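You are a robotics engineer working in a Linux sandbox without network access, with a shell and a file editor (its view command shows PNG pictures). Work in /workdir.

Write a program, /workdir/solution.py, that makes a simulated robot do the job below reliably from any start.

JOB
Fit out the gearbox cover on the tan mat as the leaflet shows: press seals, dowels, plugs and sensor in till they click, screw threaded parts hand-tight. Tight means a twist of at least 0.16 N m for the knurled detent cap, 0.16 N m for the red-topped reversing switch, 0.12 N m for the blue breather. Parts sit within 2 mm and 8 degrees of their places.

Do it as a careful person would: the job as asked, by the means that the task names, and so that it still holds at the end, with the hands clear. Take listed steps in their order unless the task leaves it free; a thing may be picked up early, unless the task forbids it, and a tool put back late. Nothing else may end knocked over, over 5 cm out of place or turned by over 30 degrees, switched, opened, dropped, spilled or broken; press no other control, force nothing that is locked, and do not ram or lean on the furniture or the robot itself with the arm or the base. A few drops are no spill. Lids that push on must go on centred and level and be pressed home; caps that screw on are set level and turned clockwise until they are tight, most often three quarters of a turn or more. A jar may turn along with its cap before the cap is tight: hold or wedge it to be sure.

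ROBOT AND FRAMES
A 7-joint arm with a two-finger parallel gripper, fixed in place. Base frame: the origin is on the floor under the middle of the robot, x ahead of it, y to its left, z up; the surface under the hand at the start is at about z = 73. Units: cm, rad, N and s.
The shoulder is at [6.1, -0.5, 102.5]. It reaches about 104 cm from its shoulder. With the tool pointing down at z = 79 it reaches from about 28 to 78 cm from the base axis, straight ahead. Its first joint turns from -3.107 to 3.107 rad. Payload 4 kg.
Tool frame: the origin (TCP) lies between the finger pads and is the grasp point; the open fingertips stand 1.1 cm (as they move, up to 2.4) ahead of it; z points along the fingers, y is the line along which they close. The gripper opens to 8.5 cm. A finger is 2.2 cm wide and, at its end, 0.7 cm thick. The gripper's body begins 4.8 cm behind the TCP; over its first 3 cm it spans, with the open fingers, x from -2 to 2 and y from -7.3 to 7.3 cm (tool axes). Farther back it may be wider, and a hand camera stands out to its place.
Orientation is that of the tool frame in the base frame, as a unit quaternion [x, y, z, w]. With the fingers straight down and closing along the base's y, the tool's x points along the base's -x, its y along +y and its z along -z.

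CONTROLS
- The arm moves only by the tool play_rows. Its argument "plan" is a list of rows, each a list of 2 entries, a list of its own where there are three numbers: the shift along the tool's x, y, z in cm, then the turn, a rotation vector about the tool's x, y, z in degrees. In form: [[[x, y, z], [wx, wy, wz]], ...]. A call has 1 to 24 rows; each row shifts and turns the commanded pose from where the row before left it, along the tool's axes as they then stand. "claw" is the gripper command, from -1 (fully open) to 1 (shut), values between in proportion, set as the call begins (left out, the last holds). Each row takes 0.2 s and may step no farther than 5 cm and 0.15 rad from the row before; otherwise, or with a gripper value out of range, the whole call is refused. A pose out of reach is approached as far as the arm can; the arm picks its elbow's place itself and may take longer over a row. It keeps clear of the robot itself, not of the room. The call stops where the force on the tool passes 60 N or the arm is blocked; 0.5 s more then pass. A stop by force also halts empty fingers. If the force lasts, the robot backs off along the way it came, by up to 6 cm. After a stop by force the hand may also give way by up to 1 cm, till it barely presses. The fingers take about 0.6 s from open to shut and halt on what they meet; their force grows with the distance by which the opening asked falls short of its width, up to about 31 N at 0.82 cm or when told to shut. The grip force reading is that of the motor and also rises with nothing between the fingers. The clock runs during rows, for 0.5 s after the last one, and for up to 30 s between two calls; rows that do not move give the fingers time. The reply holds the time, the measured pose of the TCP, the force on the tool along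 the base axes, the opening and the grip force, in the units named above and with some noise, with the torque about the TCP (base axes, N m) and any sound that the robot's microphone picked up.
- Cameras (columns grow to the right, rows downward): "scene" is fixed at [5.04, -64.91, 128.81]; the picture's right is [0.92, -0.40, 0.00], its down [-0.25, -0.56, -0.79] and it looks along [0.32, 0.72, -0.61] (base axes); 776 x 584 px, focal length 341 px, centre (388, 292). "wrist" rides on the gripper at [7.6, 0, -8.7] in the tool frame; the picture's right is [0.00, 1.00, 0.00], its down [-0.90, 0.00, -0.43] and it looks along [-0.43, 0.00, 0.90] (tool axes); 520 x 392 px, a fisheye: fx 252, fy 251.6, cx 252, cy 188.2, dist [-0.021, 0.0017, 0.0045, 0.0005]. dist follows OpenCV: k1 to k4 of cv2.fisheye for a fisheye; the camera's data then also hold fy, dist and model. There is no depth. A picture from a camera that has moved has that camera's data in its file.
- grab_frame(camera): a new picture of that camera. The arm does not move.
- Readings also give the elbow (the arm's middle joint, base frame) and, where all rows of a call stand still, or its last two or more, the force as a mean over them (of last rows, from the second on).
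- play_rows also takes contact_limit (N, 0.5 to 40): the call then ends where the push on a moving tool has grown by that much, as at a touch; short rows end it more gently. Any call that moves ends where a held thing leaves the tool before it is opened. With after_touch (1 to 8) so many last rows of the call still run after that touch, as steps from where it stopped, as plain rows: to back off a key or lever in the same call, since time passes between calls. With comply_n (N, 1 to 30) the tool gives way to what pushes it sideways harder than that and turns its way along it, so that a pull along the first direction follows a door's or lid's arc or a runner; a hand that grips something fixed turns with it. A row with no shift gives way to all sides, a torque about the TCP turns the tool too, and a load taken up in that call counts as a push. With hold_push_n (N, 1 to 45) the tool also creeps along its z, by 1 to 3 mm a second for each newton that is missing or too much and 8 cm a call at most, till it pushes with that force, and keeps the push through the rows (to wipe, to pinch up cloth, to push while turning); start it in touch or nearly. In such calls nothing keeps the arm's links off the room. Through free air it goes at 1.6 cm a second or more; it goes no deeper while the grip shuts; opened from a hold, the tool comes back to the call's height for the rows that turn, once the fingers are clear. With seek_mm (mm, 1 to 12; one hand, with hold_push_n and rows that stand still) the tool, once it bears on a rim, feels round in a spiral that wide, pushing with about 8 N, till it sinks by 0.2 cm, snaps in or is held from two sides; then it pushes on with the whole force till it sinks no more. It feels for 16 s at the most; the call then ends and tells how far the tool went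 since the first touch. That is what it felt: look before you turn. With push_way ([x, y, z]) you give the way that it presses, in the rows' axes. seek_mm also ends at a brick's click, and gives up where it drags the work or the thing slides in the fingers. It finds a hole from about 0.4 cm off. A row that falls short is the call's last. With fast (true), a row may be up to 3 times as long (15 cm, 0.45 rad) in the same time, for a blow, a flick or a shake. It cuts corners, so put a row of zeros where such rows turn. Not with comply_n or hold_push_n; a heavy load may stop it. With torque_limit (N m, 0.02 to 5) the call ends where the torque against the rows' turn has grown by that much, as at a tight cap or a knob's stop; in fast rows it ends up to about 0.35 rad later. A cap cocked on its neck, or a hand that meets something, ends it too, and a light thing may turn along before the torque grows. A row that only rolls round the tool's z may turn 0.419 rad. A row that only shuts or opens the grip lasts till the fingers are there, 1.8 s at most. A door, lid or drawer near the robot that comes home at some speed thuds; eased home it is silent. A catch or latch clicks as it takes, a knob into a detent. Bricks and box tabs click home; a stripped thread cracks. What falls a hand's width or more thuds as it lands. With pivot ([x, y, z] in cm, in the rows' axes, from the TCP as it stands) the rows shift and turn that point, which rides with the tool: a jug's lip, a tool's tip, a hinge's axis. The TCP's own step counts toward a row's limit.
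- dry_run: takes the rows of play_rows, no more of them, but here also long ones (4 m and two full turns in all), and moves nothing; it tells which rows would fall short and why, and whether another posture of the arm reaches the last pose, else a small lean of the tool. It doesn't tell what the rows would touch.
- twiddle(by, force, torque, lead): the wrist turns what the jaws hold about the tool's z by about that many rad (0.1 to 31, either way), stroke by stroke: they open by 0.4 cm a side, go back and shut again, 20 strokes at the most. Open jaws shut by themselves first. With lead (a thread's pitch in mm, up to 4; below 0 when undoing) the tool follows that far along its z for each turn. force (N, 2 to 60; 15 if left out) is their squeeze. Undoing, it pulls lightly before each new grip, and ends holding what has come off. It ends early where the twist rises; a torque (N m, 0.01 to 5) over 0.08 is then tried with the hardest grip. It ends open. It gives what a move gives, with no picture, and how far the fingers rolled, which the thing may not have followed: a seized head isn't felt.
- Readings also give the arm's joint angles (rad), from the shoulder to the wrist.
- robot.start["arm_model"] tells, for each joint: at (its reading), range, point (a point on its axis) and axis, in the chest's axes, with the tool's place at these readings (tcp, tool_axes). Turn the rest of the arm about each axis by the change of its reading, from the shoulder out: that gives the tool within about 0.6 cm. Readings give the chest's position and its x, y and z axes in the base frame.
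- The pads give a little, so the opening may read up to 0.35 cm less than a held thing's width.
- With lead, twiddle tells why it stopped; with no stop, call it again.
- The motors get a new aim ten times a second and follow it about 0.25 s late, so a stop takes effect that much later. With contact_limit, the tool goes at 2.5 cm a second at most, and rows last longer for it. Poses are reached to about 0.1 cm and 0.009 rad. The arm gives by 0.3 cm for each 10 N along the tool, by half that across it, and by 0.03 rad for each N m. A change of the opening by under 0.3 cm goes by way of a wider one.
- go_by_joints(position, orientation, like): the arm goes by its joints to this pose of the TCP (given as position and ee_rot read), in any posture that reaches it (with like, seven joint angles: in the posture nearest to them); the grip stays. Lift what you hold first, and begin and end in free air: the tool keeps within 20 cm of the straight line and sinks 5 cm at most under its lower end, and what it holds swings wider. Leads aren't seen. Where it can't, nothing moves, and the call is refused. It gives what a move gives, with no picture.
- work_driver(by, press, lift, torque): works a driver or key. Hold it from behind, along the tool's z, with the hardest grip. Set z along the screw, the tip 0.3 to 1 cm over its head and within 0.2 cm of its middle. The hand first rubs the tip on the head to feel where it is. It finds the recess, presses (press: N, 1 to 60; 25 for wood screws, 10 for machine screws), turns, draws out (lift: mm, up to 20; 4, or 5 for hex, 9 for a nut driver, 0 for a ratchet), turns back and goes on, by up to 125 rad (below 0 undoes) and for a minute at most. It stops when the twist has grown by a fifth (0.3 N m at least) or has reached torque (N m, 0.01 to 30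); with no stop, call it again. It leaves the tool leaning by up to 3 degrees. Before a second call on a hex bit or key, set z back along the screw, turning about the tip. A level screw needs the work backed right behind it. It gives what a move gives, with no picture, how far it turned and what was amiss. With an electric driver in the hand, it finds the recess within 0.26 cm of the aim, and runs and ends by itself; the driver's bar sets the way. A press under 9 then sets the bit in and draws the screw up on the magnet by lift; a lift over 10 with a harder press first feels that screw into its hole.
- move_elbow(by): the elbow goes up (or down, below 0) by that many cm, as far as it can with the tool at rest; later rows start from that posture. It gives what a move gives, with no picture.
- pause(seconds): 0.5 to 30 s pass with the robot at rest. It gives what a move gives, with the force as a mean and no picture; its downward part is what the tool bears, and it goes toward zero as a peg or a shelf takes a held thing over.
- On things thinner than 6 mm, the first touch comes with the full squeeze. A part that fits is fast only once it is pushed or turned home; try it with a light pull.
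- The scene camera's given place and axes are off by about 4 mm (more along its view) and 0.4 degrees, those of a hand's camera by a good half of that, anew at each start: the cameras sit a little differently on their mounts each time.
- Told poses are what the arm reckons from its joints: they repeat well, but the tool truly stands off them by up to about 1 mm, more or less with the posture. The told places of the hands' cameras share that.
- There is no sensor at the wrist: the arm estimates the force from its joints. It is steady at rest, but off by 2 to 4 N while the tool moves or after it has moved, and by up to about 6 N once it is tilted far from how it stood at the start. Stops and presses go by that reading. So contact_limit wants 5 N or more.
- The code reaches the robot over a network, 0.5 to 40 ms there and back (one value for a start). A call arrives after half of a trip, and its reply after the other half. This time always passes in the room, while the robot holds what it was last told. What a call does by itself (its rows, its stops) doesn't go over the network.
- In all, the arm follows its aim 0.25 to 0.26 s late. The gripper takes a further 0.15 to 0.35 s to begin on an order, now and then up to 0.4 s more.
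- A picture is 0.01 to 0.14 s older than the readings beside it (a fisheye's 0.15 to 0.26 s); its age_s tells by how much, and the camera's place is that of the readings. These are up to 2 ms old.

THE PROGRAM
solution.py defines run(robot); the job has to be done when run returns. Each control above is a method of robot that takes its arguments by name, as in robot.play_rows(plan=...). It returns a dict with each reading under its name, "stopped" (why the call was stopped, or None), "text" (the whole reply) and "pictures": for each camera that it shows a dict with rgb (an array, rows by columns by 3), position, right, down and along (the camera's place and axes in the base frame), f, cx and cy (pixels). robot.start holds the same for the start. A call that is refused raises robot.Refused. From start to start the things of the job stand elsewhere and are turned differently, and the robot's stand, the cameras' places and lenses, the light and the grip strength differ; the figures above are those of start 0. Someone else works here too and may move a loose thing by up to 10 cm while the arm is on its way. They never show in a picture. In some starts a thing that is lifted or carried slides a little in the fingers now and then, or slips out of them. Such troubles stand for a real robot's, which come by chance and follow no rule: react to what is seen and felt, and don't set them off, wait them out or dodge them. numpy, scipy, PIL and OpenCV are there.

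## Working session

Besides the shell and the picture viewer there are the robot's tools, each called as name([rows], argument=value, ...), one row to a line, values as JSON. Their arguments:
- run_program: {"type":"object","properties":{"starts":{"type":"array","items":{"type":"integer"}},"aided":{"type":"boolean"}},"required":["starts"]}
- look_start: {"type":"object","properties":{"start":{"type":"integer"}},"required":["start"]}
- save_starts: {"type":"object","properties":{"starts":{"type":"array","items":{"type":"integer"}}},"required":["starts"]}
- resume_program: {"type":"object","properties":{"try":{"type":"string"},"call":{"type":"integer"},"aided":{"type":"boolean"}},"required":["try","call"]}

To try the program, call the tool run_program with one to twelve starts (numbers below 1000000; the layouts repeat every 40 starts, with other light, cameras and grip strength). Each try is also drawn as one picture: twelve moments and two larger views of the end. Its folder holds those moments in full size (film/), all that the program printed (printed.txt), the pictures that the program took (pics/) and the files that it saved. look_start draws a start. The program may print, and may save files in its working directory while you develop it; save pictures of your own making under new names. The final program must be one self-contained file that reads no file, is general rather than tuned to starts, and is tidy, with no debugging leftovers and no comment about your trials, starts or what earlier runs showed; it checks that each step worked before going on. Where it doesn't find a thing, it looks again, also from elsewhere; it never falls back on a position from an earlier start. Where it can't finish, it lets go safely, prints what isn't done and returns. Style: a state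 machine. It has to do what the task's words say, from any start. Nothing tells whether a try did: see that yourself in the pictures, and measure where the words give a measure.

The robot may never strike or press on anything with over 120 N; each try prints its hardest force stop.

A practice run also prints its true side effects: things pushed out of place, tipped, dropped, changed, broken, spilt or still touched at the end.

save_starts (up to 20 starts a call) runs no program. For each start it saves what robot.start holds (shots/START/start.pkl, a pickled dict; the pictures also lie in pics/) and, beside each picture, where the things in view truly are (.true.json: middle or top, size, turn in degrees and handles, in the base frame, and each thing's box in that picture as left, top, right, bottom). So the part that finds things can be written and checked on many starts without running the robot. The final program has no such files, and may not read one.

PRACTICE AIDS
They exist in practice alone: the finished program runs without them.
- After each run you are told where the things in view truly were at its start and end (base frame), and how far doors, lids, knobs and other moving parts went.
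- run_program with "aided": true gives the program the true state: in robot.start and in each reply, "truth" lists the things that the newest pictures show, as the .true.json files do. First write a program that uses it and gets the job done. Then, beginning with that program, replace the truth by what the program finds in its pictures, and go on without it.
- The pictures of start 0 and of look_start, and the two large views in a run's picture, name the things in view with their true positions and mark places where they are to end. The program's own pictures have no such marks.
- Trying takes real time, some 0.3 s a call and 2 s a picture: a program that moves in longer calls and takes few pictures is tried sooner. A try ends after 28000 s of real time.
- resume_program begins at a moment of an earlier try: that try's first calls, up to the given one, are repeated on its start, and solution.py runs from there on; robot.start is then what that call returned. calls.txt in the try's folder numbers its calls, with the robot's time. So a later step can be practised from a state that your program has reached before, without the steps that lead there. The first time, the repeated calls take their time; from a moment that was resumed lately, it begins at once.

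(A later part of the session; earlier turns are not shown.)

```bash
cd /workdir && wc -l src/*.py dev/*.py && cat src/10_base.py
```

```text
   382 src/10_base.py
   244 src/20_world.py
   180 src/30_vision.py
   109 src/35_search.py
   189 src/40_plan.py
   319 src/50_job.py
    60 dev/ba.py
    18 dev/cf.py
    46 dev/collect.py
    22 dev/ev_near.py
    33 dev/ev_plan.py
    20 dev/ev_survey.py
    15 dev/geo.py
    18 dev/learn.py
    32 dev/samples.py
    10 dev/t1.py
    32 dev/t2.py
    53 dev/trace.py
    59 dev/vlib.py
    19 dev/x1.py
    26 dev/x2.py
    29 dev/x3.py
    56 dev/x4.py
    47 dev/xlib.py
  2018 total
"""Fit out the gearbox cover in the order of its leaflet.

Units are cm, rad and N. The cover's frame has its origin midway between the dowel
bores, x towards the leaflet and y to the left; heights are those of the base frame.
"""
from collections import namedtuple

import cv2
import numpy as np
from scipy.optimize import least_squares
from scipy.spatial.transform import Rotation

TABLE = 73.0
UP = np.array([0.0, 0.0, 1.0])

Bore = namedtuple("Bore", "x y rim radius boss")
BORES = {
    "large": Bore(0.2, 8.8, 76.94, 2.41, 3.0),
    "small": Bore(3.4, 1.6, 76.94, 1.81, 2.4),
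    "detent": Bore(5.0, -4.6, 78.54, 0.79, 1.5),
    "vent": Bore(1.2, -9.8, 78.23, 0.65, 1.2),
    "switch": Bore(-5.2, -11.2, 77.62, 0.85, 1.6),
    "sensor": Bore(-1.8, -3.6, 78.02, 0.85, 1.4),
    "dowel 1": Bore(-5.8, 12.7, 77.33, 0.73, 1.3),
    "dowel 2": Bore(5.8, -12.7, 77.33, 0.73, 1.3),
    "port 1": Bore(6.4, 6.2, 77.23, 1.07, 1.6),
    "port 2": Bore(-6.0, 7.0, 77.23, 1.07, 1.6),
    "port 3": Bore(-5.2, 1.8, 77.23, 1.07, 1.6),
}


# ---------------------------------------------------------------- geometry

def wrap(angle):
    return (angle + np.pi) % (2 * np.pi) - np.pi


def turn_z(angle):
    c, s = np.cos(angle), np.sin(angle)
    return np.array([[c, -s, 0.0], [s, c, 0.0], [0.0, 0.0, 1.0]])


def flat(angle):
    return np.array([np.cos(angle), np.sin(angle), 0.0])


def at_height(point, z):
    return np.array([point[0], point[1], z], float)


def ring(count):
    angles = np.linspace(0, 2 * np.pi, count, endpoint=False)
    return np.stack([np.cos(angles), np.sin(angles), 0 * angles], 1)


def box_points(xs, ys, zs, step):
    """A grid of points that fills a box."""
    axes = [np.linspace(a, b, int(abs(b - a) / step) + 2) for a, b in (xs, ys, zs)]
    return np.stack(np.meshgrid(*axes), -1).reshape(-1, 3)


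class Frame:
    """A level frame: a place on the floor plan and a turn about the vertical."""

    def __init__(self, x, y, angle):
        self.origin, self.angle, self.axes = np.array([x, y, 0.0]), angle, turn_z(angle)

    def to_base(self, points):
        return np.asarray(points, float) @ self.axes.T + self.origin

    def to_local(self, points):
        return (np.asarray(points, float) - self.origin) @ self.axes


# ---------------------------------------------------------------- the arm

SHOULDER = np.array([6.1, -0.5, 102.5])
WRIST_TO_TCP = 30.95
ARM_SPAN = (24.0, 72.0)
MAX_SWIVEL = 2.6
FULL_OPENING = 8.5

# Heading is the direction in which the hand camera stands off the tool's axis;
# tilt swings the fingers towards that side, about the line along which they close.
Pose = namedtuple("Pose", "point heading tilt")


def tool_axes(heading, tilt):
    lean = Rotation.from_euler("y", tilt).as_matrix()
    return turn_z(heading) @ np.diag([1.0, -1.0, -1.0]) @ lean


def bearing_of(point):
    return np.arctan2(point[1] - SHOULDER[1], point[0] - SHOULDER[0])


def wrist_of(pose):
    return pose.point - WRIST_TO_TCP * tool_axes(pose.heading, pose.tilt)[:, 2]


def reachable(pose):
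    wrist = wrist_of(pose)
    return (ARM_SPAN[0] < np.linalg.norm(wrist - SHOULDER) < ARM_SPAN[1]
            and abs(pose.heading - bearing_of(wrist)) < MAX_SWIVEL)


def within_reach(pose):
    """The pose, shifted level by as much as the arm's length asks."""
    x, y, z = wrist_of(pose) - SHOULDER
    limits = np.sqrt(np.maximum(np.square(np.add(ARM_SPAN, [0, 0.7])) - z * z, 1))
    out = np.hypot(x, y)
    return shifted(pose, np.array([x, y, 0]) * (np.clip(out, *limits) / out - 1))


def fingertip(opening):
    """How far the fingertips stand ahead of the TCP."""
    return np.sqrt(32.5 - (opening / 2 - 0.63) ** 2) - 3.3


def between(a, b, share):
    return Pose(*(u + (v - u) * share for u, v in zip(a, b)))


def shifted(pose, shift):
    return pose._replace(point=pose.point + shift)


class Arm:
    """Moves the tool through poses and keeps the newest readings."""

    STILL = [[0.0, 0.0, 0.0], [0.0, 0.0, 0.0]]

    def __init__(self, robot):
        self.robot = robot
        self.sounds = []
        self.read(robot.start)

    def read(self, reply):
        self.reply = reply
        self.point = np.array(reply["position"], float)
        self.axes = Rotation.from_quat(reply["ee_rot"]).as_matrix()
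        self.opening = reply["grip_width"]
        self.joints = reply["joint angles"]
        self.stopped = reply["stopped"]
        self.sounds += [line for line in reply["text"].split("\n") if line.startswith("heard")]
        heading = np.arctan2(self.axes[0, 1], -self.axes[1, 1])
        expected = bearing_of(self.point) + self.joints[6]
        heading = expected + wrap(heading - expected)
        tilt = np.arctan2(self.axes[:, 2] @ flat(heading), -self.axes[2, 2])
        self.pose = Pose(self.point, heading, tilt)

    def heard(self, *words):
        return any(word in sound for sound in self.sounds for word in words)

    def play(self, rows, opening=None, **options):
        if opening is not None:
            options["claw"] = float(np.clip(1 - 2 * opening / FULL_OPENING, -1, 1))
        for first in range(0, len(rows), 24):
            self.read(self.robot.play_rows(plan=rows[first:first + 24], **options))
            if self.stopped:
                return False
        return True

    def wait(self, rows=1, **options):
        return self.play([self.STILL] * rows, **options)

    def go(self, *poses, step=4.5, rest=0, **options):
        """Along straight lines through the poses; False if the call was stopped."""
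        poses = (self.pose,) + poses
        lengths = [max(np.linalg.norm(b.point - a.point) / step,
                       np.hypot(b.heading - a.heading, b.tilt - a.tilt) / 0.125) + 1e-6
                   for a, b in zip(poses, poses[1:])]
        way = np.r_[0, np.cumsum(lengths)]
        table = np.array([np.r_[pose.point, pose.heading, pose.tilt] for pose in poses])
        rows, point, axes = [], self.point, self.axes
        for at in np.linspace(0, way[-1], int(way[-1]) + 2)[1:]:
            via = np.array([np.interp(at, way, column) for column in table.T])
            spin = Rotation.from_matrix(axes.T @ tool_axes(*via[3:])).as_rotvec()
            spin *= min(1.0, 0.148 / (np.linalg.norm(spin) + 1e-9))
            rows.append([(axes.T @ (via[:3] - point)).tolist(), np.degrees(spin).tolist()])
            point, axes = via[:3], axes @ Rotation.from_rotvec(spin).as_matrix()
        return self.play(rows + [self.STILL] * rest, **options)

    def settle(self, pose, within=0.05):
        """Works off what friction leaves of a move."""
        for _ in range(3):
            if np.linalg.norm((self.point - pose.point)[:2]) < within:
                break
            self.go(pose)

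    def unfold(self, point):
        """To a point in free air, with the elbow up and the wrist joint in mid-range."""
        heading = bearing_of(point)
        self.read(self.robot.go_by_joints(
            position=[float(v) for v in point],
            orientation=Rotation.from_matrix(tool_axes(heading, 0)).as_quat().tolist(),
            like=[float(heading), 0.3, 0.0, 1.5, 0.0, 1.3, 0.0]))


# ---------------------------------------------------------------- the hand camera

def finger_boxes(opening):
    """The gripper's moving parts as (x, y, z) ranges in the tool frame."""
    half, tip = opening / 2, fingertip(opening)
    for side in (-1, 1):
        for wide, inner, outer, low, high in ((1.1, 0.0, 0.7, 0.0, 3.8),
                                              (1.1, 0.7, 1.35, 0.65, 2.0),
                                              (1.2, 0.7, 1.9, 2.0, 3.2),
                                              (1.35, 0.7, 2.5, 3.2, 4.4),
                                              (1.95, 0.1, 1.4, 3.85, 5.3)):
            yield (-wide, wide), (side * (half + inner), side * (half + outer)), (tip - high, tip - low)


class View:
    """One picture of the hand camera. The mount is its shift and turn from the told place."""

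    def __init__(self, picture, arm, mount):
        self.picture = picture
        self.rgb = np.asarray(picture["rgb"], np.float32)
        self.grey = np.log(cv2.GaussianBlur(self.rgb.mean(2), (0, 0), 0.6) + 12)
        self.tool = arm.point, arm.axes
        self.opening = arm.opening
        self.remount(mount)
        self.free = self.unblocked()

    def remount(self, mount):
        told = np.stack([self.picture[key] for key in ("right", "down", "along")], 1)
        self.eye = self.picture["position"] + told @ mount[:3]
        self.axes = told @ Rotation.from_rotvec(mount[3:]).as_matrix()

    def lens(self, angle):
        k, square = self.picture["dist"], angle * angle
        return 1 + square * (k[0] + square * (k[1] + square * (k[2] + square * k[3])))

    def project(self, points):
        p, pic = (points - self.eye) @ self.axes, self.picture
        off = np.hypot(p[..., 0], p[..., 1]) + 1e-9
        angle = np.minimum(np.arctan2(off, p[..., 2]), 1.5)
        scale = angle * self.lens(angle) / off
        return np.stack([pic["cx"] + pic["f"] * scale * p[..., 0],
                         pic["cy"] + pic["fy"] * scale * p[..., 1]], -1)

    def rays(self, pixels):
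        pic = self.picture
        x, y = (pixels[..., 0] - pic["cx"]) / pic["f"], (pixels[..., 1] - pic["cy"]) / pic["fy"]
        angle = bent = np.hypot(x, y) + 1e-9
        for _ in range(3):
            angle = bent / self.lens(angle)
        scale = np.sin(angle) / bent
        return np.stack([x * scale, y * scale, np.cos(angle)], -1) @ self.axes.T

    def on_level(self, pixels, z):
        rays = self.rays(pixels)
        return self.eye + rays * ((z - self.eye[2]) / np.minimum(rays[..., 2], -1e-3))[..., None]

    def unblocked(self):
        """The pixels that show neither the gripper nor the lens's dark rim."""
        rows, columns = self.grey.shape
        free = np.zeros((rows, columns), np.uint8)
        cv2.circle(free, (int(self.picture["cx"]), int(self.picture["cy"])), 258, 1, -1)
        free[[0, -1]] = free[:, [0, -1]] = 0
        point, axes = self.tool
        knuckle = fingertip(self.opening) - 4.3
        links = [((-2.0, 2.0), (y, y + 2.5), (-9.0, knuckle)) for y in (-7.5, -5.0, 2.5, 5.0)]
        links.append(((-2.0, 2.0), (-2.5, 2.5), (-9.0, -4.6)))
        for box in links + list(finger_boxes(self.opening)):
            pixels = self.project(point + box_points(*box, 2.0) @ axes.T)
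            cv2.fillConvexPoly(free, cv2.convexHull(pixels.round().astype(np.int32)), 0)
        return cv2.erode(free, np.ones((5, 5), np.uint8)).astype(np.float32)

    def sees(self, pixels):
        return sample(self.free, pixels) > 0.99


def sample(image, pixels, method=cv2.INTER_LINEAR):
    """Interpolated values of an image at an array of pixel places."""
    shape, count = pixels.shape[:-1], pixels[..., 0].size
    grid = np.zeros((count // 1024 + 1, 1024, 2), np.float32)
    grid.reshape(-1, 2)[:count] = pixels.reshape(-1, 2)
    values = cv2.remap(image, grid, None, method)
    return values.reshape(-1, *image.shape[2:])[:count].reshape(shape + image.shape[2:])


# ---------------------------------------------------------------- finding the cover

def bore_centre(cover, name):
    bore = BORES[name]
    return cover.to_base([bore.x, bore.y, bore.rim])


def search_cover(view):
    """Matches the pattern of dark bores; gives the best frame and its score."""
    cell, half = 0.25, 220
    corner = view.on_level(np.array([view.picture["cx"], view.picture["cy"] - 30]), 77.4)[:2] - half * cell
    x, y = np.meshgrid(*(corner[:, None] + cell * np.arange(2 * half)))
    maps = {}
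    for name, bore in BORES.items():
        pixels = view.project(np.stack([x, y, 0 * x + bore.rim], -1))
        grey, seen = sample(view.grey, pixels), view.sees(pixels)
        sides = []
        for way in ring(8):
            grid = np.zeros((41, 41), np.float32)
            for radius, sign in ((bore.radius + 0.25, 1), (bore.radius - 0.4, -1)):
                column, row = (20 + way[:2] * radius / cell).round().astype(int)
                grid[row, column] += sign
            sides.append(cv2.filter2D(grey, -1, grid))
        contrast = np.sort(sides, 0)[:3].mean(0)
        maps[name] = np.clip(contrast / (0.15 if bore.radius > 1.5 else 0.35), 0, 1) * seen
    maps = {name: cv2.dilate(m.astype(np.float32), np.ones((3, 3))) + 0.2 * m.astype(np.float32)
            for name, m in maps.items()}
    best = (-1.0, None)
    for angle in np.radians(np.arange(-180, 180, 1.5)):
        total = np.zeros((2 * half - 120,) * 2, np.float32)
        for name, bore in BORES.items():
            column, row = (60 + turn_z(angle)[:2, :2] @ [bore.x, bore.y] / cell).round().astype(int)
            total += maps[name][row:row + len(total), column:column + len(total)]
        _, score, _, place = cv2.minMaxLoc(total)
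        if score > best[0]:
            best = (score, Frame(*(corner + (np.array(place) + 60) * cell), angle))
    return best[1], best[0] / (1.2 * len(BORES))


def rim_pixels(view, centre, radius, reach):
    """Where a bore's dark inside meets its bright rim, within reach of the expected circle."""
    ways, radii = ring(32), radius + np.linspace(-reach, reach, 25)
    pixels = view.project(centre + ways[:, None] * radii[:, None])
    slope = np.gradient(np.exp(sample(view.grey, pixels)), axis=1)
    peak = slope.max(1, keepdims=True)
    weight = np.clip(slope - 0.6 * peak, 0, None) + 1e-9
    good = (view.sees(pixels).all(1) & (peak[:, 0] > 0.35 * np.median(peak))
            & (peak[:, 0] > 0) & (abs(slope.argmax(1) - 12) < 12))
    found = (weight * radii).sum(1) / weight.sum(1)
    return view.project(centre + ways * found[:, None])[good]


def rim_misfit(view, pixels, centre, radius):
    """Distances in pixels of rim points from a circle; blur may widen all of them alike."""
    off = np.linalg.norm(view.on_level(pixels, centre[2]) - centre, axis=1) - radius
    return (off - 0.8 * off.mean()) * view.picture["f"] / np.linalg.norm(centre - view.eye)


def fit_cover(views, cover, mount):
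    """Refines the cover's frame and the camera's mount together."""
    values = np.r_[cover.origin[:2], cover.angle, mount]
    spread = np.r_[[0.3] * 3, [0.004] * 3]

    def apply(values):
        for view in views:
            view.remount(values[3:])
        return Frame(*values[:3])

    def misfit(values):
        frame = apply(values)
        parts = [rim_misfit(view, pixels, bore_centre(frame, name), BORES[name].radius)
                 for view, name, pixels in rims]
        return np.concatenate(parts + [values[3:] / spread])

    for reach in (0.6, 0.45, 0.3, 0.2):
        frame = apply(values)
        rims = [(view, name, rim_pixels(view, bore_centre(frame, name), bore.radius, reach))
                for view in views for name, bore in BORES.items()]
        rims = [rim for rim in rims if len(rim[2]) >= 26]
        if len(rims) < 5:
            return cover, mount, np.inf
        fit = least_squares(misfit, values, loss="soft_l1", f_scale=0.3,
                            x_scale=np.r_[0.1, 0.1, 0.01, spread], max_nfev=15)
        values = fit.x
    return apply(values), values[3:], np.median(abs(fit.fun))


def find_bore(view, centre, radius):
    """The middle of an empty bore near where it is expected, or None."""
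    found = centre.copy()
    for reach in (0.35, 0.2):
        pixels = rim_pixels(view, found, radius, reach)
        if len(pixels) < 18:
            return None
        fit = least_squares(lambda xy: rim_misfit(view, pixels, at_height(xy, centre[2]), radius),
                            found[:2], loss="soft_l1", f_scale=0.3)
        found = at_height(fit.x, centre[2])
    good = np.median(abs(fit.fun)) < 0.45 and np.linalg.norm(found - centre) < 0.35
    return found if good else None
```

```bash
cd /workdir && cat src/20_world.py && cat src/30_vision.py
```

```text
# ---------------------------------------------------------------- the parts

# A part is a stack of convex prisms on its own z axis, with its foot at the origin.
# The marks are discs on the prism's upper face, as (radius, look).
Prism = namedtuple("Prism", "outline low high wall face marks")
# Width is what the jaws close on, hold the fingertips' height above the foot, flats the
# angle between the ways in which the jaws can close, rest the axis' slope when it lies.
Kind = namedtuple("Kind", "name count stack width hold flats rest")
Kind.__eq__ = lambda a, b: a is b
Kind.__hash__ = lambda a: id(a)
CIRCLE = ring(20)[:, :2]


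def drum(radius, low, high, wall, face, *marks):
    return Prism(radius * CIRCLE, low, high, wall, face, marks)


def block(xs, ys, low, high, wall, face):
    corners = [(xs[0], ys[0]), (xs[1], ys[0]), (xs[1], ys[1]), (xs[0], ys[1])]
    return Prism(np.array(corners), low, high, wall, face, ())


def bearing(name, radius, height, hole):
    marks = (radius - 0.28, "cage"), (hole + 0.28, "steel"), (hole, "hole")
    return Kind(name, 1, [drum(radius, 0, height, "mirror", "steel", *marks)], 2 * radius, 0.75, 0, 0.0)


def seal(name, radius, height, hole, look):
    return Kind(name, 1, [drum(radius, 0, height, look, look, (hole, "hole"))], 2 * radius, 0.35, 0, 0.0)


EAR = np.vstack([1.2 * ring(20)[:11, :2] @ turn_z(np.pi / 2)[:2, :2].T,
                 0.7 * ring(12)[:7, :2] @ turn_z(-np.pi / 2)[:2, :2].T + [2.1, 0]])
LARGE_BEARING = bearing("large ball bearing", 2.35, 1.5, 1.2)
SMALL_BEARING = bearing("small ball bearing", 1.75, 1.4, 0.8)
LARGE_SEAL = seal("large oil seal", 2.85, 1.2, 1.15, "brown")
SMALL_SEAL = seal("small oil seal", 2.25, 1.1, 0.85, "black")
PLUNGER = Kind("detent plunger", 1, [drum(0.73, 0, 1.1, "mirror", "steel"),
                                     drum(0.41, 1.1, 3.8, "stem", "steel")], 0.82, 2.55, 0, -0.12)
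SPRING = Kind("green detent spring", 1, [drum(0.7, 0, 2.6, "green", "green")], 1.42, 1.55, 0, 0.0)
CAP = Kind("knurled detent cap", 1, [drum(1.53, 0, 2.7, "knurl", "brass")], 3.08, 1.2, 0, 0.0)
BREATHER = Kind("blue breather", 1, [drum(0.55, 0, 1.1, "stem", "steel"), drum(0.85, 1.1, 1.95, "stem", "steel"),
                                     drum(1.25, 1.95, 3.15, "blue", "blue"), drum(0.8, 3.15, 3.4, "blue", "blue")],
                2.48, 2.0, 0, 0.35)
SWITCH = Kind("red-topped reversing switch", 1,
              [drum(0.8, 0, 0.9, "stem", "steel"), Prism(1.56 * ring(6)[:, :2], 0.9, 2.2, "mirror", "steel", ()),
               drum(0.9, 2.2, 3.3, "red", "red")], 2.68, 1.15, np.pi / 3, 0.0)
SENSOR = Kind("black speed sensor", 1,
              [drum(0.8, 0, 1.7, "black", "black"), Prism(EAR, 1.7, 2.1, "black", "black", ()),
               block((-0.75, 0.75), (-0.9, 0.9), 2.1, 3.6, "black", "black"),
               block((-0.5, 0.5), (-0.7, 0.7), 3.6, 4.4, "grey", "grey")], 1.65, 2.4, np.pi / 2, 0.0)
DOWEL = Kind("hollow dowel", 2, [drum(0.7, 0, 2.2, "black", "black")], 1.4, 1.3, 0, 0.0)
PLUG = Kind("yellow port plug", 3, [drum(1.0, 0, 0.85, "yellow", "yellow"),
                                    drum(1.5, 0.85, 1.7, "yellow", "yellow", (1.22, "cup"))], 2.96, 0.92, 0, 0.0)
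KINDS = (LARGE_BEARING, SMALL_BEARING, LARGE_SEAL, SMALL_SEAL, PLUNGER, SPRING, CAP, BREATHER, SWITCH,
         SENSOR, DOWEL, PLUG)


class Part:
    """A part where it was seen: the middle of its foot, and its axes as columns."""

    def __init__(self, kind, foot, axes=np.eye(3), score=0.0, shown=0.0):
        self.kind, self.foot, self.axes = kind, np.array(foot, float), axes
        self.score, self.shown = score, shown
        self.length = kind.stack[-1].high
        self.middle = self.foot + axes[:, 2] * self.length / 2
        self.upright = axes[2, 2] > 0.95
        self.corners = np.vstack([self.place(p.outline, z) for p in kind.stack for z in (p.low, p.high)])
        (x, y), radius = cv2.minEnclosingCircle(self.corners[:, :2].astype(np.float32))
        self.post = x, y, radius, self.corners[:, 2].max()

    def place(self, outline, z):
        return self.foot + np.c_[outline, np.full(len(outline), z)] @ self.axes.T

    def moved(self, shift, score=0.0, shown=0.0):
        return Part(self.kind, self.foot + shift, self.axes, score, shown)


# ---------------------------------------------------------------- the station

# Fixed things in the cover's frame, as x range, y range and top.
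PLATE = ((-9.2, 9.2), (-15.2, 15.2), 73.7)
CASTING = ((-8.0, 8.0), (-14.2, 14.2), 76.2)
RACK = ((-8.0, 9.5), (-22.4, -18.8), 74.5)
SURROUNDINGS = (((-40.0, 40.0), (-120.0, -39.0), 84.0), ((33.0, 60.0), (-120.0, 120.0), 200.0),
                ((-22.0, 32.0), (41.0, 120.0), 76.5), ((8.0, 32.0), (48.0, 120.0), 100.0))
MAT = ((-21.5, 31.5), (-36.0, 35.9))
BENCH = ((-22.4, 32.4), (-36.9, 38.1))
LEAFLET_HALF, LEAFLET_DEPTH, LEAFLET_TOP, LEAFLET_LEAN = 21.0, 19.3, 99.5, np.radians(30)


def inside(points, xs, ys, margin=0.0):
    return ((points[..., 0] > xs[0] + margin) & (points[..., 0] < xs[1] - margin)
            & (points[..., 1] > ys[0] + margin) & (points[..., 1] < ys[1] - margin))


class Solid:
    """A box that stands on the table, its front leaning back by an angle."""

    def __init__(self, frame, xs, ys, top, lean=0.0):
        normals = np.array([[-np.cos(lean), 0, np.sin(lean)], [1, 0, 0], [0, -1, 0], [0, 1, 0], [0, 0, 1]])
        corners = np.array([[xs[0], ys[0], TABLE], [xs[1], ys[1], top]])[[0, 1, 0, 1, 1]]
        self.normals = normals @ frame.axes.T
        self.offsets = (self.normals * frame.to_base(corners)).sum(1)

    def gap(self, points):
        off = points @ self.normals.T - self.offsets
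        return np.linalg.norm(np.maximum(off, 0), axis=-1) + np.minimum(off.max(-1), 0)

    def hides(self, eye, points, margin=0.0):
        """Whether it stands between the eye and the points."""
        enter, leave = 0.0, 1.0
        for normal, offset in zip(self.normals, self.offsets + margin):
            along = (points - eye) @ normal + 1e-9
            share = (offset - eye @ normal) / along
            enter = np.maximum(enter, np.where(along < 0, share, 0))
            leave = np.minimum(leave, np.where(along > 0, share, 1))
        return enter < leave


def post_gap(points, x, y, radius, top):
    """Signed distance from an upright cylinder."""
    side, above = np.hypot(points[..., 0] - x, points[..., 1] - y) - radius, points[..., 2] - top
    return np.hypot(np.maximum(side, 0), np.maximum(above, 0)) + np.minimum(np.maximum(side, above), 0)


def hand_points(opening):
    """The hand as balls in the tool frame: their middles and radii."""
    fingers = np.vstack([box_points(*box, 1.1) for box in finger_boxes(opening)])
    swing = 0.58 - np.arcsin((opening / 2 - 0.57) / 5.75)
    joints = np.array([[opening / 2 + 2.55, fingertip(opening) - 5.1],
                       [3.06 + 3.17 * np.cos(swing), -8.35 + 3.17 * np.sin(swing)], [3.06, -8.35]])
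    links = np.vstack([np.linspace(joints[0], joints[1], 6), np.linspace(joints[1], joints[2], 4)])
    balls = [(x, side * y, z, 0.7) for x in (-0.75, 0.75) for side in (-1, 1) for y, z in links]
    balls += [(x, y, z, 1.3) for x in (-0.8, 0.8) for y in (-2.4, -0.8, 0.8, 2.4) for z in (-5.9, -7.5)]
    balls += [(0, 0, z, 4.6) for z in (-12, -15, -19, -24, -29, -33)]
    balls += [(x, y, -9.6, 2.2) for x in (4.5, 7.8) for y in (-0.8, 0.8)]
    balls += [(5.6, y, -17.5, 2.4) for y in (-3, 0, 3)]
    balls = np.vstack([np.c_[fingers, np.zeros(len(fingers))], balls])
    return balls[:, :3], balls[:, 3]


def in_base(poses, points):
    """Points of the tool frame at each of the poses."""
    return np.array([pose.point + points @ tool_axes(pose.heading, pose.tilt).T for pose in poses])


def densely(poses):
    """The path through the poses in short steps that the arm can reach."""
    path = []
    for a, b in zip(poses, poses[1:]):
        turn = np.hypot(b.heading - a.heading, b.tilt - a.tilt)
        count = int(np.ceil(max(np.linalg.norm(b.point - a.point) / 2.0, turn / 0.06) - 1e-6))
        path += [within_reach(between(a, b, (i + 1) / count)) for i in range(count)]
    return path


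class Station:
    """What is known of the room: the cover, the leaflet, and loose and fitted parts."""

    def __init__(self, cover):
        self.cover = cover
        self.fixtures = [Solid(cover, *box) for box in (PLATE, CASTING, RACK)]
        self.surroundings = [Solid(cover, *box) for box in SURROUNDINGS]
        self.bosses = [Part(Kind(name, 1, [drum(bore.boss, 0, bore.rim - CASTING[2], "steel", "steel")], 0, 0, 0, 0),
                            at_height(bore_centre(cover, name), CASTING[2])) for name, bore in BORES.items()]
        self.loose = []
        self.fitted = []
        self.place_leaflet(10.5, 0.0, 0.0, LEAFLET_HALF + 11)

    def place_leaflet(self, x, y, angle, half=LEAFLET_HALF):
        self.leaflet_place = x, y, angle, half
        frame = Frame(*self.cover.to_base([x, y, 0])[:2], self.cover.angle + angle)
        self.leaflet = Solid(frame, (0, LEAFLET_DEPTH), (-half, half), LEAFLET_TOP, LEAFLET_LEAN)

    def can_hold(self, part):
        """Whether a part could be where it seems to be."""
        return (inside(self.cover.to_local(part.middle), *BENCH) and self.leaflet.gap(part.middle) > 0
                and self.fixtures[1].gap(part.middle) > 0)

    def at_bore(self, name):
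        """A bore's boss and the parts that are in it."""
        centre = bore_centre(self.cover, name)
        return [part for part in self.bosses + self.fitted if np.linalg.norm((part.foot - centre)[:2]) < 0.5]

    def gap(self, points, skip=()):
        """Distance of points from all that stands on the table."""
        gaps = [solid.gap(points) for solid in self.fixtures + self.surroundings + [self.leaflet]]
        posts = [part.post for part in self.bosses + self.loose + self.fitted if part not in skip]
        low = points[..., 2].min()
        return np.min(gaps + [post_gap(points, *post) for post in posts if post[3] > low - 4], 0)

    def room(self, poses, opening, skip=()):
        """For each pose, the hand's distance from the nearest thing."""
        middles, radii = hand_points(opening)
        points = in_base(poses, middles)
        above_table = (points[..., 2] - TABLE) * np.where(radii > 0, 1, 6)
        return (np.minimum(self.gap(points, skip), above_table) - radii).min(1)

    def viewpoint(self, target, distance, swivel=0.0):
        """A free pose from which the camera looks down at a point as steeply as it can."""
        eye, sight = np.array([7.6, 0, -8.7]), np.array([-0.21, 0, 0.978])
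        options = []
        for farther in (0, 5, 10, 16):
            for off in np.radians(np.arange(-90, 91, 15)):
                for tilt in np.radians(np.arange(0, 49, 6)):
                    heading = bearing_of(target) + swivel + off
                    point = target - tool_axes(heading, tilt) @ (eye + (distance + farther) * sight)
                    pose = Pose(point, heading, tilt)
                    if reachable(pose):
                        options.append((abs(tilt - 0.2) + 0.3 * abs(off) + 0.05 * farther, pose))
        options.sort(key=lambda option: option[0])
        return next((pose for _, pose in options if self.room([pose], FULL_OPENING)[0] > 2.5), None)

    def route(self, start, goal, opening, load=None):
        """A path to the goal over the things in between, as low as is safe.

        The load is the held part's corners in the tool frame.
        """
        def room(poses):
            gaps = self.room(poses, opening)
            return gaps if load is None else np.minimum(gaps, self.gap(in_base(poses, load)).min(1))

        ends = room([start, goal]) - 0.1
        front = [self.cover.to_base([min(x, -2.0), y, 0])
                 for x, y, _ in (self.cover.to_local(pose.point) for pose in (start, goal))]
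        detours = [[], front[:1], front[1:], front]
        best = (-np.inf, [])
        for lift, detour in ((lift, d) for lift in np.arange(0, 30, 1.5) for d in detours[:1 + 3 * (lift > 7)]):
            height = min(start.point[2], goal.point[2]) + lift
            stops = [start.point] + detour + [goal.point]
            way = np.r_[0, np.cumsum([np.linalg.norm((b - a)[:2]) + 1e-3 for a, b in zip(stops, stops[1:])])]
            poses = [between(start, goal, share) for share in way / way[-1]]
            poses = [pose._replace(point=at_height(stop, max(height, pose.point[2]))) for pose, stop in zip(poses, stops)]
            path = densely([start] + poses + [goal]) or [goal]
            need = [end + 0.25 * np.linalg.norm([via.point - pose.point for via in path], axis=1)
                    for end, pose in zip(ends, (start, goal))]
            spare = (room(path) - np.minimum(np.minimum(*need), 1.0)).min()
            if spare >= 0:
                return path
            best = max(best, (spare, path), key=lambda option: option[0])
        return best[1]


# ---------------------------------------------------------------- seeing parts

# Each surface's colour against the mat's, as two clouds: the first one's share, then for
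# each the mean and the spread of lightness, redness and blueness.
COLOURS = {
    "mat": (0.04, -0.11, 0.00, 0.00, 0.10, 0.02, 0.02, 0.10, 0.00, 0.00, 0.05, 0.02, 0.02),
    "bench": (0.33, 0.18, -0.01, 0.10, 0.06, 0.02, 0.04, 0.30, -0.02, 0.22, 0.06, 0.02, 0.02),
    "beyond": (0.72, -0.27, -0.01, 0.22, 0.32, 0.02, 0.07, -0.07, -0.29, 0.06, 0.06, 0.02, 0.02),
    "fixture": (0.63, 0.34, -0.03, 0.21, 0.32, 0.02, 0.04, -0.15, -0.03, -0.08, 0.22, 0.04, 0.20),
    "steel": (0.90, 0.08, -0.01, 0.14, 0.26, 0.02, 0.06, -0.34, 0.11, 0.13, 0.17, 0.09, 0.04),
    "mirror": (0.08, 0.16, -0.01, 0.13, 0.18, 0.02, 0.04, -0.11, 0.00, 0.00, 0.11, 0.02, 0.04),
    "stem": (0.28, 0.16, -0.02, 0.18, 0.23, 0.02, 0.03, -0.07, 0.00, 0.05, 0.16, 0.02, 0.06),
    "cage": (0.79, -0.16, -0.02, 0.12, 0.30, 0.02, 0.08, -0.03, -0.04, -0.09, 0.31, 0.03, 0.07),
    "black": (0.27, -0.44, -0.01, 0.16, 0.16, 0.02, 0.03, -0.53, -0.01, 0.02, 0.35, 0.02, 0.05),
    "grey": (0.37, -0.02, -0.01, 0.17, 0.27, 0.02, 0.04, 0.49, -0.02, 0.23, 0.13, 0.02, 0.02),
    "brown": (0.80, -0.21, 0.28, 0.06, 0.11, 0.03, 0.02, -0.49, 0.17, 0.01, 0.33, 0.09, 0.04),
    "green": (0.29, -0.17, -0.18, -0.07, 0.19, 0.09, 0.05, -0.55, -0.53, -0.24, 0.21, 0.10, 0.06),
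    "knurl": (0.71, -0.38, 0.02, -0.28, 0.09, 0.02, 0.06, -0.15, 0.01, -0.07, 0.11, 0.02, 0.05),
    "brass": (0.18, 0.46, -0.10, 0.05, 0.11, 0.04, 0.14, -0.12, -0.05, -0.22, 0.17, 0.02, 0.05),
    "blue": (0.65, -0.06, 0.07, 0.76, 0.10, 0.02, 0.08, -0.17, 0.05, 0.37, 0.24, 0.03, 0.17),
    "red": (0.55, -0.14, 0.67, 0.09, 0.13, 0.07, 0.03, -0.18, 0.35, 0.10, 0.30, 0.15, 0.04),
    "yellow": (0.31, -0.16, -0.03, -0.16, 0.21, 0.03, 0.09, 0.02, -0.10, -0.37, 0.20, 0.03, 0.10),
    "cup": (0.25, 0.13, -0.08, -0.28, 0.10, 0.03, 0.07, -0.04, -0.11, -0.47, 0.20, 0.02, 0.07),
}
LOOKS = ["hole", "steel", "mirror", "stem", "cage", "black", "grey", "brown", "green", "knurl", "brass",
         "blue", "red", "yellow", "cup"]
TELLING = ("brown", "green", "blue", "red")
EDGE_WEIGHT = 20.0
ANY_COLOUR = 2.5
DOUBT = 1.0


def window(image, corner, size):
    """A piece of an image, zero beyond its border."""
    return cv2.warpAffine(image, np.float32([[1, 0, -corner[0]], [0, 1, -corner[1]]]), tuple(size),
                          flags=cv2.INTER_NEAREST)


def paint(canvas, view, part, corner=0, scale=1):
    """Draws a part's looks, far prisms first; a look's value is its place in LOOKS, from 1."""
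    def fill(points, look):
        pixels = ((view.project(points) - corner + 0.5) * scale - 0.5) * 16
        cv2.fillConvexPoly(canvas, cv2.convexHull(pixels.round().astype(np.int32)), LOOKS.index(look) + 1, shift=4)

    level = (view.eye - part.foot) @ part.axes[:, 2]
    for prism in sorted(part.kind.stack, key=lambda p: -abs((p.low + p.high) / 2 - level)):
        low, high = part.place(prism.outline, prism.low), part.place(prism.outline, prism.high)
        fill(np.vstack([low, high]), prism.wall)
        if level > prism.high:
            fill(high, prism.face)
            for radius, look in prism.marks:
                fill(part.place(radius * CIRCLE, prism.high), look)
        elif level < prism.low:
            fill(low, prism.face)


def edges(layers, soften):
    """The layers' edges as vectors at twice their angle, so that the sign of a step doesn't count."""
    slopes = [cv2.Sobel(layer, -1, 1, 0, scale=0.125) + 1j * cv2.Sobel(layer, -1, 0, 1, scale=0.125)
              for layer in layers]
    doubled = sum(slope * slope for slope in slopes)
    doubled = doubled / (np.sqrt(abs(doubled)) + 1e-6) / (np.sqrt(abs(doubled)) * soften + 1)
    return np.dstack([doubled.real, doubled.imag]).astype(np.float32)


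class Scene:
    """A view in colours relative to the mat's, with the odds of each look at each pixel."""

    def __init__(self, view, station):
        self.view, self.known = view, {}
        rows, columns = view.grey.shape
        table = view.on_level(np.stack(np.meshgrid(np.arange(columns), np.arange(rows)), -1), TABLE)
        local = station.cover.to_local(table)
        covered = np.zeros((rows, columns), np.uint8)
        for part in station.bosses + station.fitted:
            paint(covered, view, part)
        covered = cv2.dilate(covered, np.ones((5, 5), np.uint8)) > 0
        for solid in station.fixtures:
            covered |= solid.hides(view.eye, table, 0.2)
        self.uncovered = (view.free > 0) & ~covered
        self.usable = (view.free > 0) & ~station.leaflet.hides(view.eye, table, 0.3)
        self.open = self.uncovered & self.usable
        self.colours = self.relative(self.uncovered & inside(local, *MAT, 0.5))
        self.grounds = grounds = {"mat": inside(local, *MAT, -0.3) & ~covered,
                   "bench": ~inside(local, *MAT, 0.3) & inside(local, *BENCH, -0.4) & ~covered,
                   "beyond": ~inside(local, *BENCH, 0.4) & ~covered, "fixture": covered}
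        self.ground = np.max([np.where(where, self.likelihood(name), 0) for name, where in grounds.items()], 0)
        self.ground = np.maximum(self.ground, ANY_COLOUR)
        light, red, blue = np.moveaxis(self.colours, 2, 0)
        self.edges = edges([light, 2 * red, 2 * blue], 5.0) * self.open[..., None]
        self.explain([])

    def relative(self, on_mat):
        """Lightness, redness and blueness against the mat nearby."""
        rgb = cv2.GaussianBlur(self.view.rgb, (0, 0), 0.6) + 1
        hue = np.log(rgb[..., [0, 2]] / rgb[..., [1]])
        tan = on_mat & (hue[..., 0] > 0.06) & (hue[..., 1] < -0.15)
        tan = tan if tan.any() else on_mat | True
        weight = np.float32(on_mat & (np.linalg.norm(hue - np.median(hue[tan], 0), axis=2) < 0.11))
        mat = ((cv2.GaussianBlur(rgb * weight[..., None], (0, 0), 14) + 1e-3 * np.median(rgb[tan], 0))
               / (cv2.GaussianBlur(weight, (0, 0), 14) + 1e-3)[..., None])
        red, green, blue = np.moveaxis(rgb / mat, 2, 0)
        light = (red + green + blue) / 3
        return np.stack([np.log(light + 0.1), (red - green + (blue - green) / 3) / (light + 0.2),
                         (blue - green) / (light + 0.2)], -1)

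    def likelihood(self, name):
        share, *clouds = COLOURS[name]
        total = 0
        for weight, (mean, spread) in zip((share, 1 - share), np.float32(clouds).reshape(2, 2, 3)):
            off = np.square((self.colours - mean) / spread).sum(-1)
            total = total + weight / spread.prod() * (1 + off / 7) ** -5
        return np.log(total + 1e-2)

    def odds(self, look):
        """Log odds of a look against the ground; before a fixture only a telling colour counts."""
        if look not in self.known:
            odds = np.clip(self.likelihood(look) - self.ground, -3, 3) - DOUBT
            self.known[look] = np.float32(np.where(self.open, odds, np.maximum(odds, 0) * (look in TELLING)))
        return self.known[look]

    def explain(self, parts):
        """Keeps the pixels of these parts out of further matches."""
        canvas = np.zeros(self.open.shape, np.uint8)
        for part in parts:
            paint(canvas, self.view, part)
        self.unexplained = np.float32(self.usable & (cv2.dilate(canvas, np.ones((5, 5), np.uint8)) == 0))

    def shows(self, point, steepness=0.6):
        ray, (column, row) = point - self.view.eye, self.view.project(point)
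        return -ray[2] > steepness * np.linalg.norm(ray) and -20 < column < 540 and -20 < row < 330

    def shows_well(self, part):
        clear = sample(self.unexplained * self.open, self.view.project(part.corners)).mean()
        return self.shows(part.middle, 0.7) and clear > 0.7 and np.linalg.norm(part.middle - self.view.eye) < 36

    def match(self, part, shifts):
        """For the part at each of the shifts: how well it fits, and the pixels that it would show."""
        view = self.view
        pixels = view.project(part.corners)
        corner = np.floor(pixels.min(0)).astype(int) - 2
        size = np.ceil(pixels.max(0)).astype(int) + 3 - corner
        canvas = np.zeros(3 * size[::-1], np.uint8)
        paint(canvas, view, part, corner, 3)
        layers = {value: cv2.resize(np.float32(canvas == value), tuple(size), interpolation=cv2.INTER_AREA)
                  for value in np.flatnonzero(np.bincount(canvas.ravel()))}
        moves = view.project(part.middle + shifts) - view.project(part.middle)
        low = np.floor(moves.min(0)).astype(int) - 2
        span = np.ceil(moves.max(0)).astype(int) + 2 - low

        unexplained = window(self.unexplained, corner + low, size + span)

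        def correlate(image, layer):
            piece = (window(image, corner + low, size + span).T * unexplained.T).T
            return cv2.matchTemplate(piece, layer, cv2.TM_CCORR)

        fit = EDGE_WEIGHT * correlate(self.edges, edges(layers.values(), 0.0))
        fit += sum(correlate(self.odds(LOOKS[value - 1]), layer) for value, layer in layers.items() if value > 1)
        shown = correlate(self.open.view(np.uint8), 1 - layers[0])
        return sample(np.dstack([fit, shown]), moves - low, cv2.INTER_CUBIC).T


def find_leaflet(scenes, cover):
    """The front middle and turn of the leaflet's white stand, in the cover's frame."""
    front, side = np.arange(-20.0, 21, 2), np.arange(0.5, 16, 1.0)
    edge = np.vstack([np.c_[0 * front, front], np.c_[side, 0 * side + LEAFLET_HALF], np.c_[side, 0 * side - LEAFLET_HALF]])
    inward = np.repeat([[0.5, 0], [0, -0.5], [0, 0.5]], [len(front), len(side), len(side)], 0)
    places = box_points((8, 17), (-12, 12), (TABLE, TABLE), 0.25)[::2]
    best = (0.0, None)
    for angle in np.radians(np.arange(-7, 7.5, 1.0)):
        total = 0
        for scene in scenes:
            whiteness = np.where(scene.uncovered, np.clip(scene.colours[..., 2] / 0.15, 0, 1), np.nan)
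            sides = [np.c_[edge + way * inward, 0 * edge[:, 0]] @ turn_z(angle).T for way in (1, -1)]
            inner, outer = (sample(whiteness, scene.view.project(cover.to_base(places[:, None] + s))) for s in sides)
            total = total + np.nansum(inner - outer, 1)
        best = max(best, (total.max(), (*places[total.argmax(), :2], angle)), key=lambda option: option[0])
    return best[1] if best[0] > 15 else None
```

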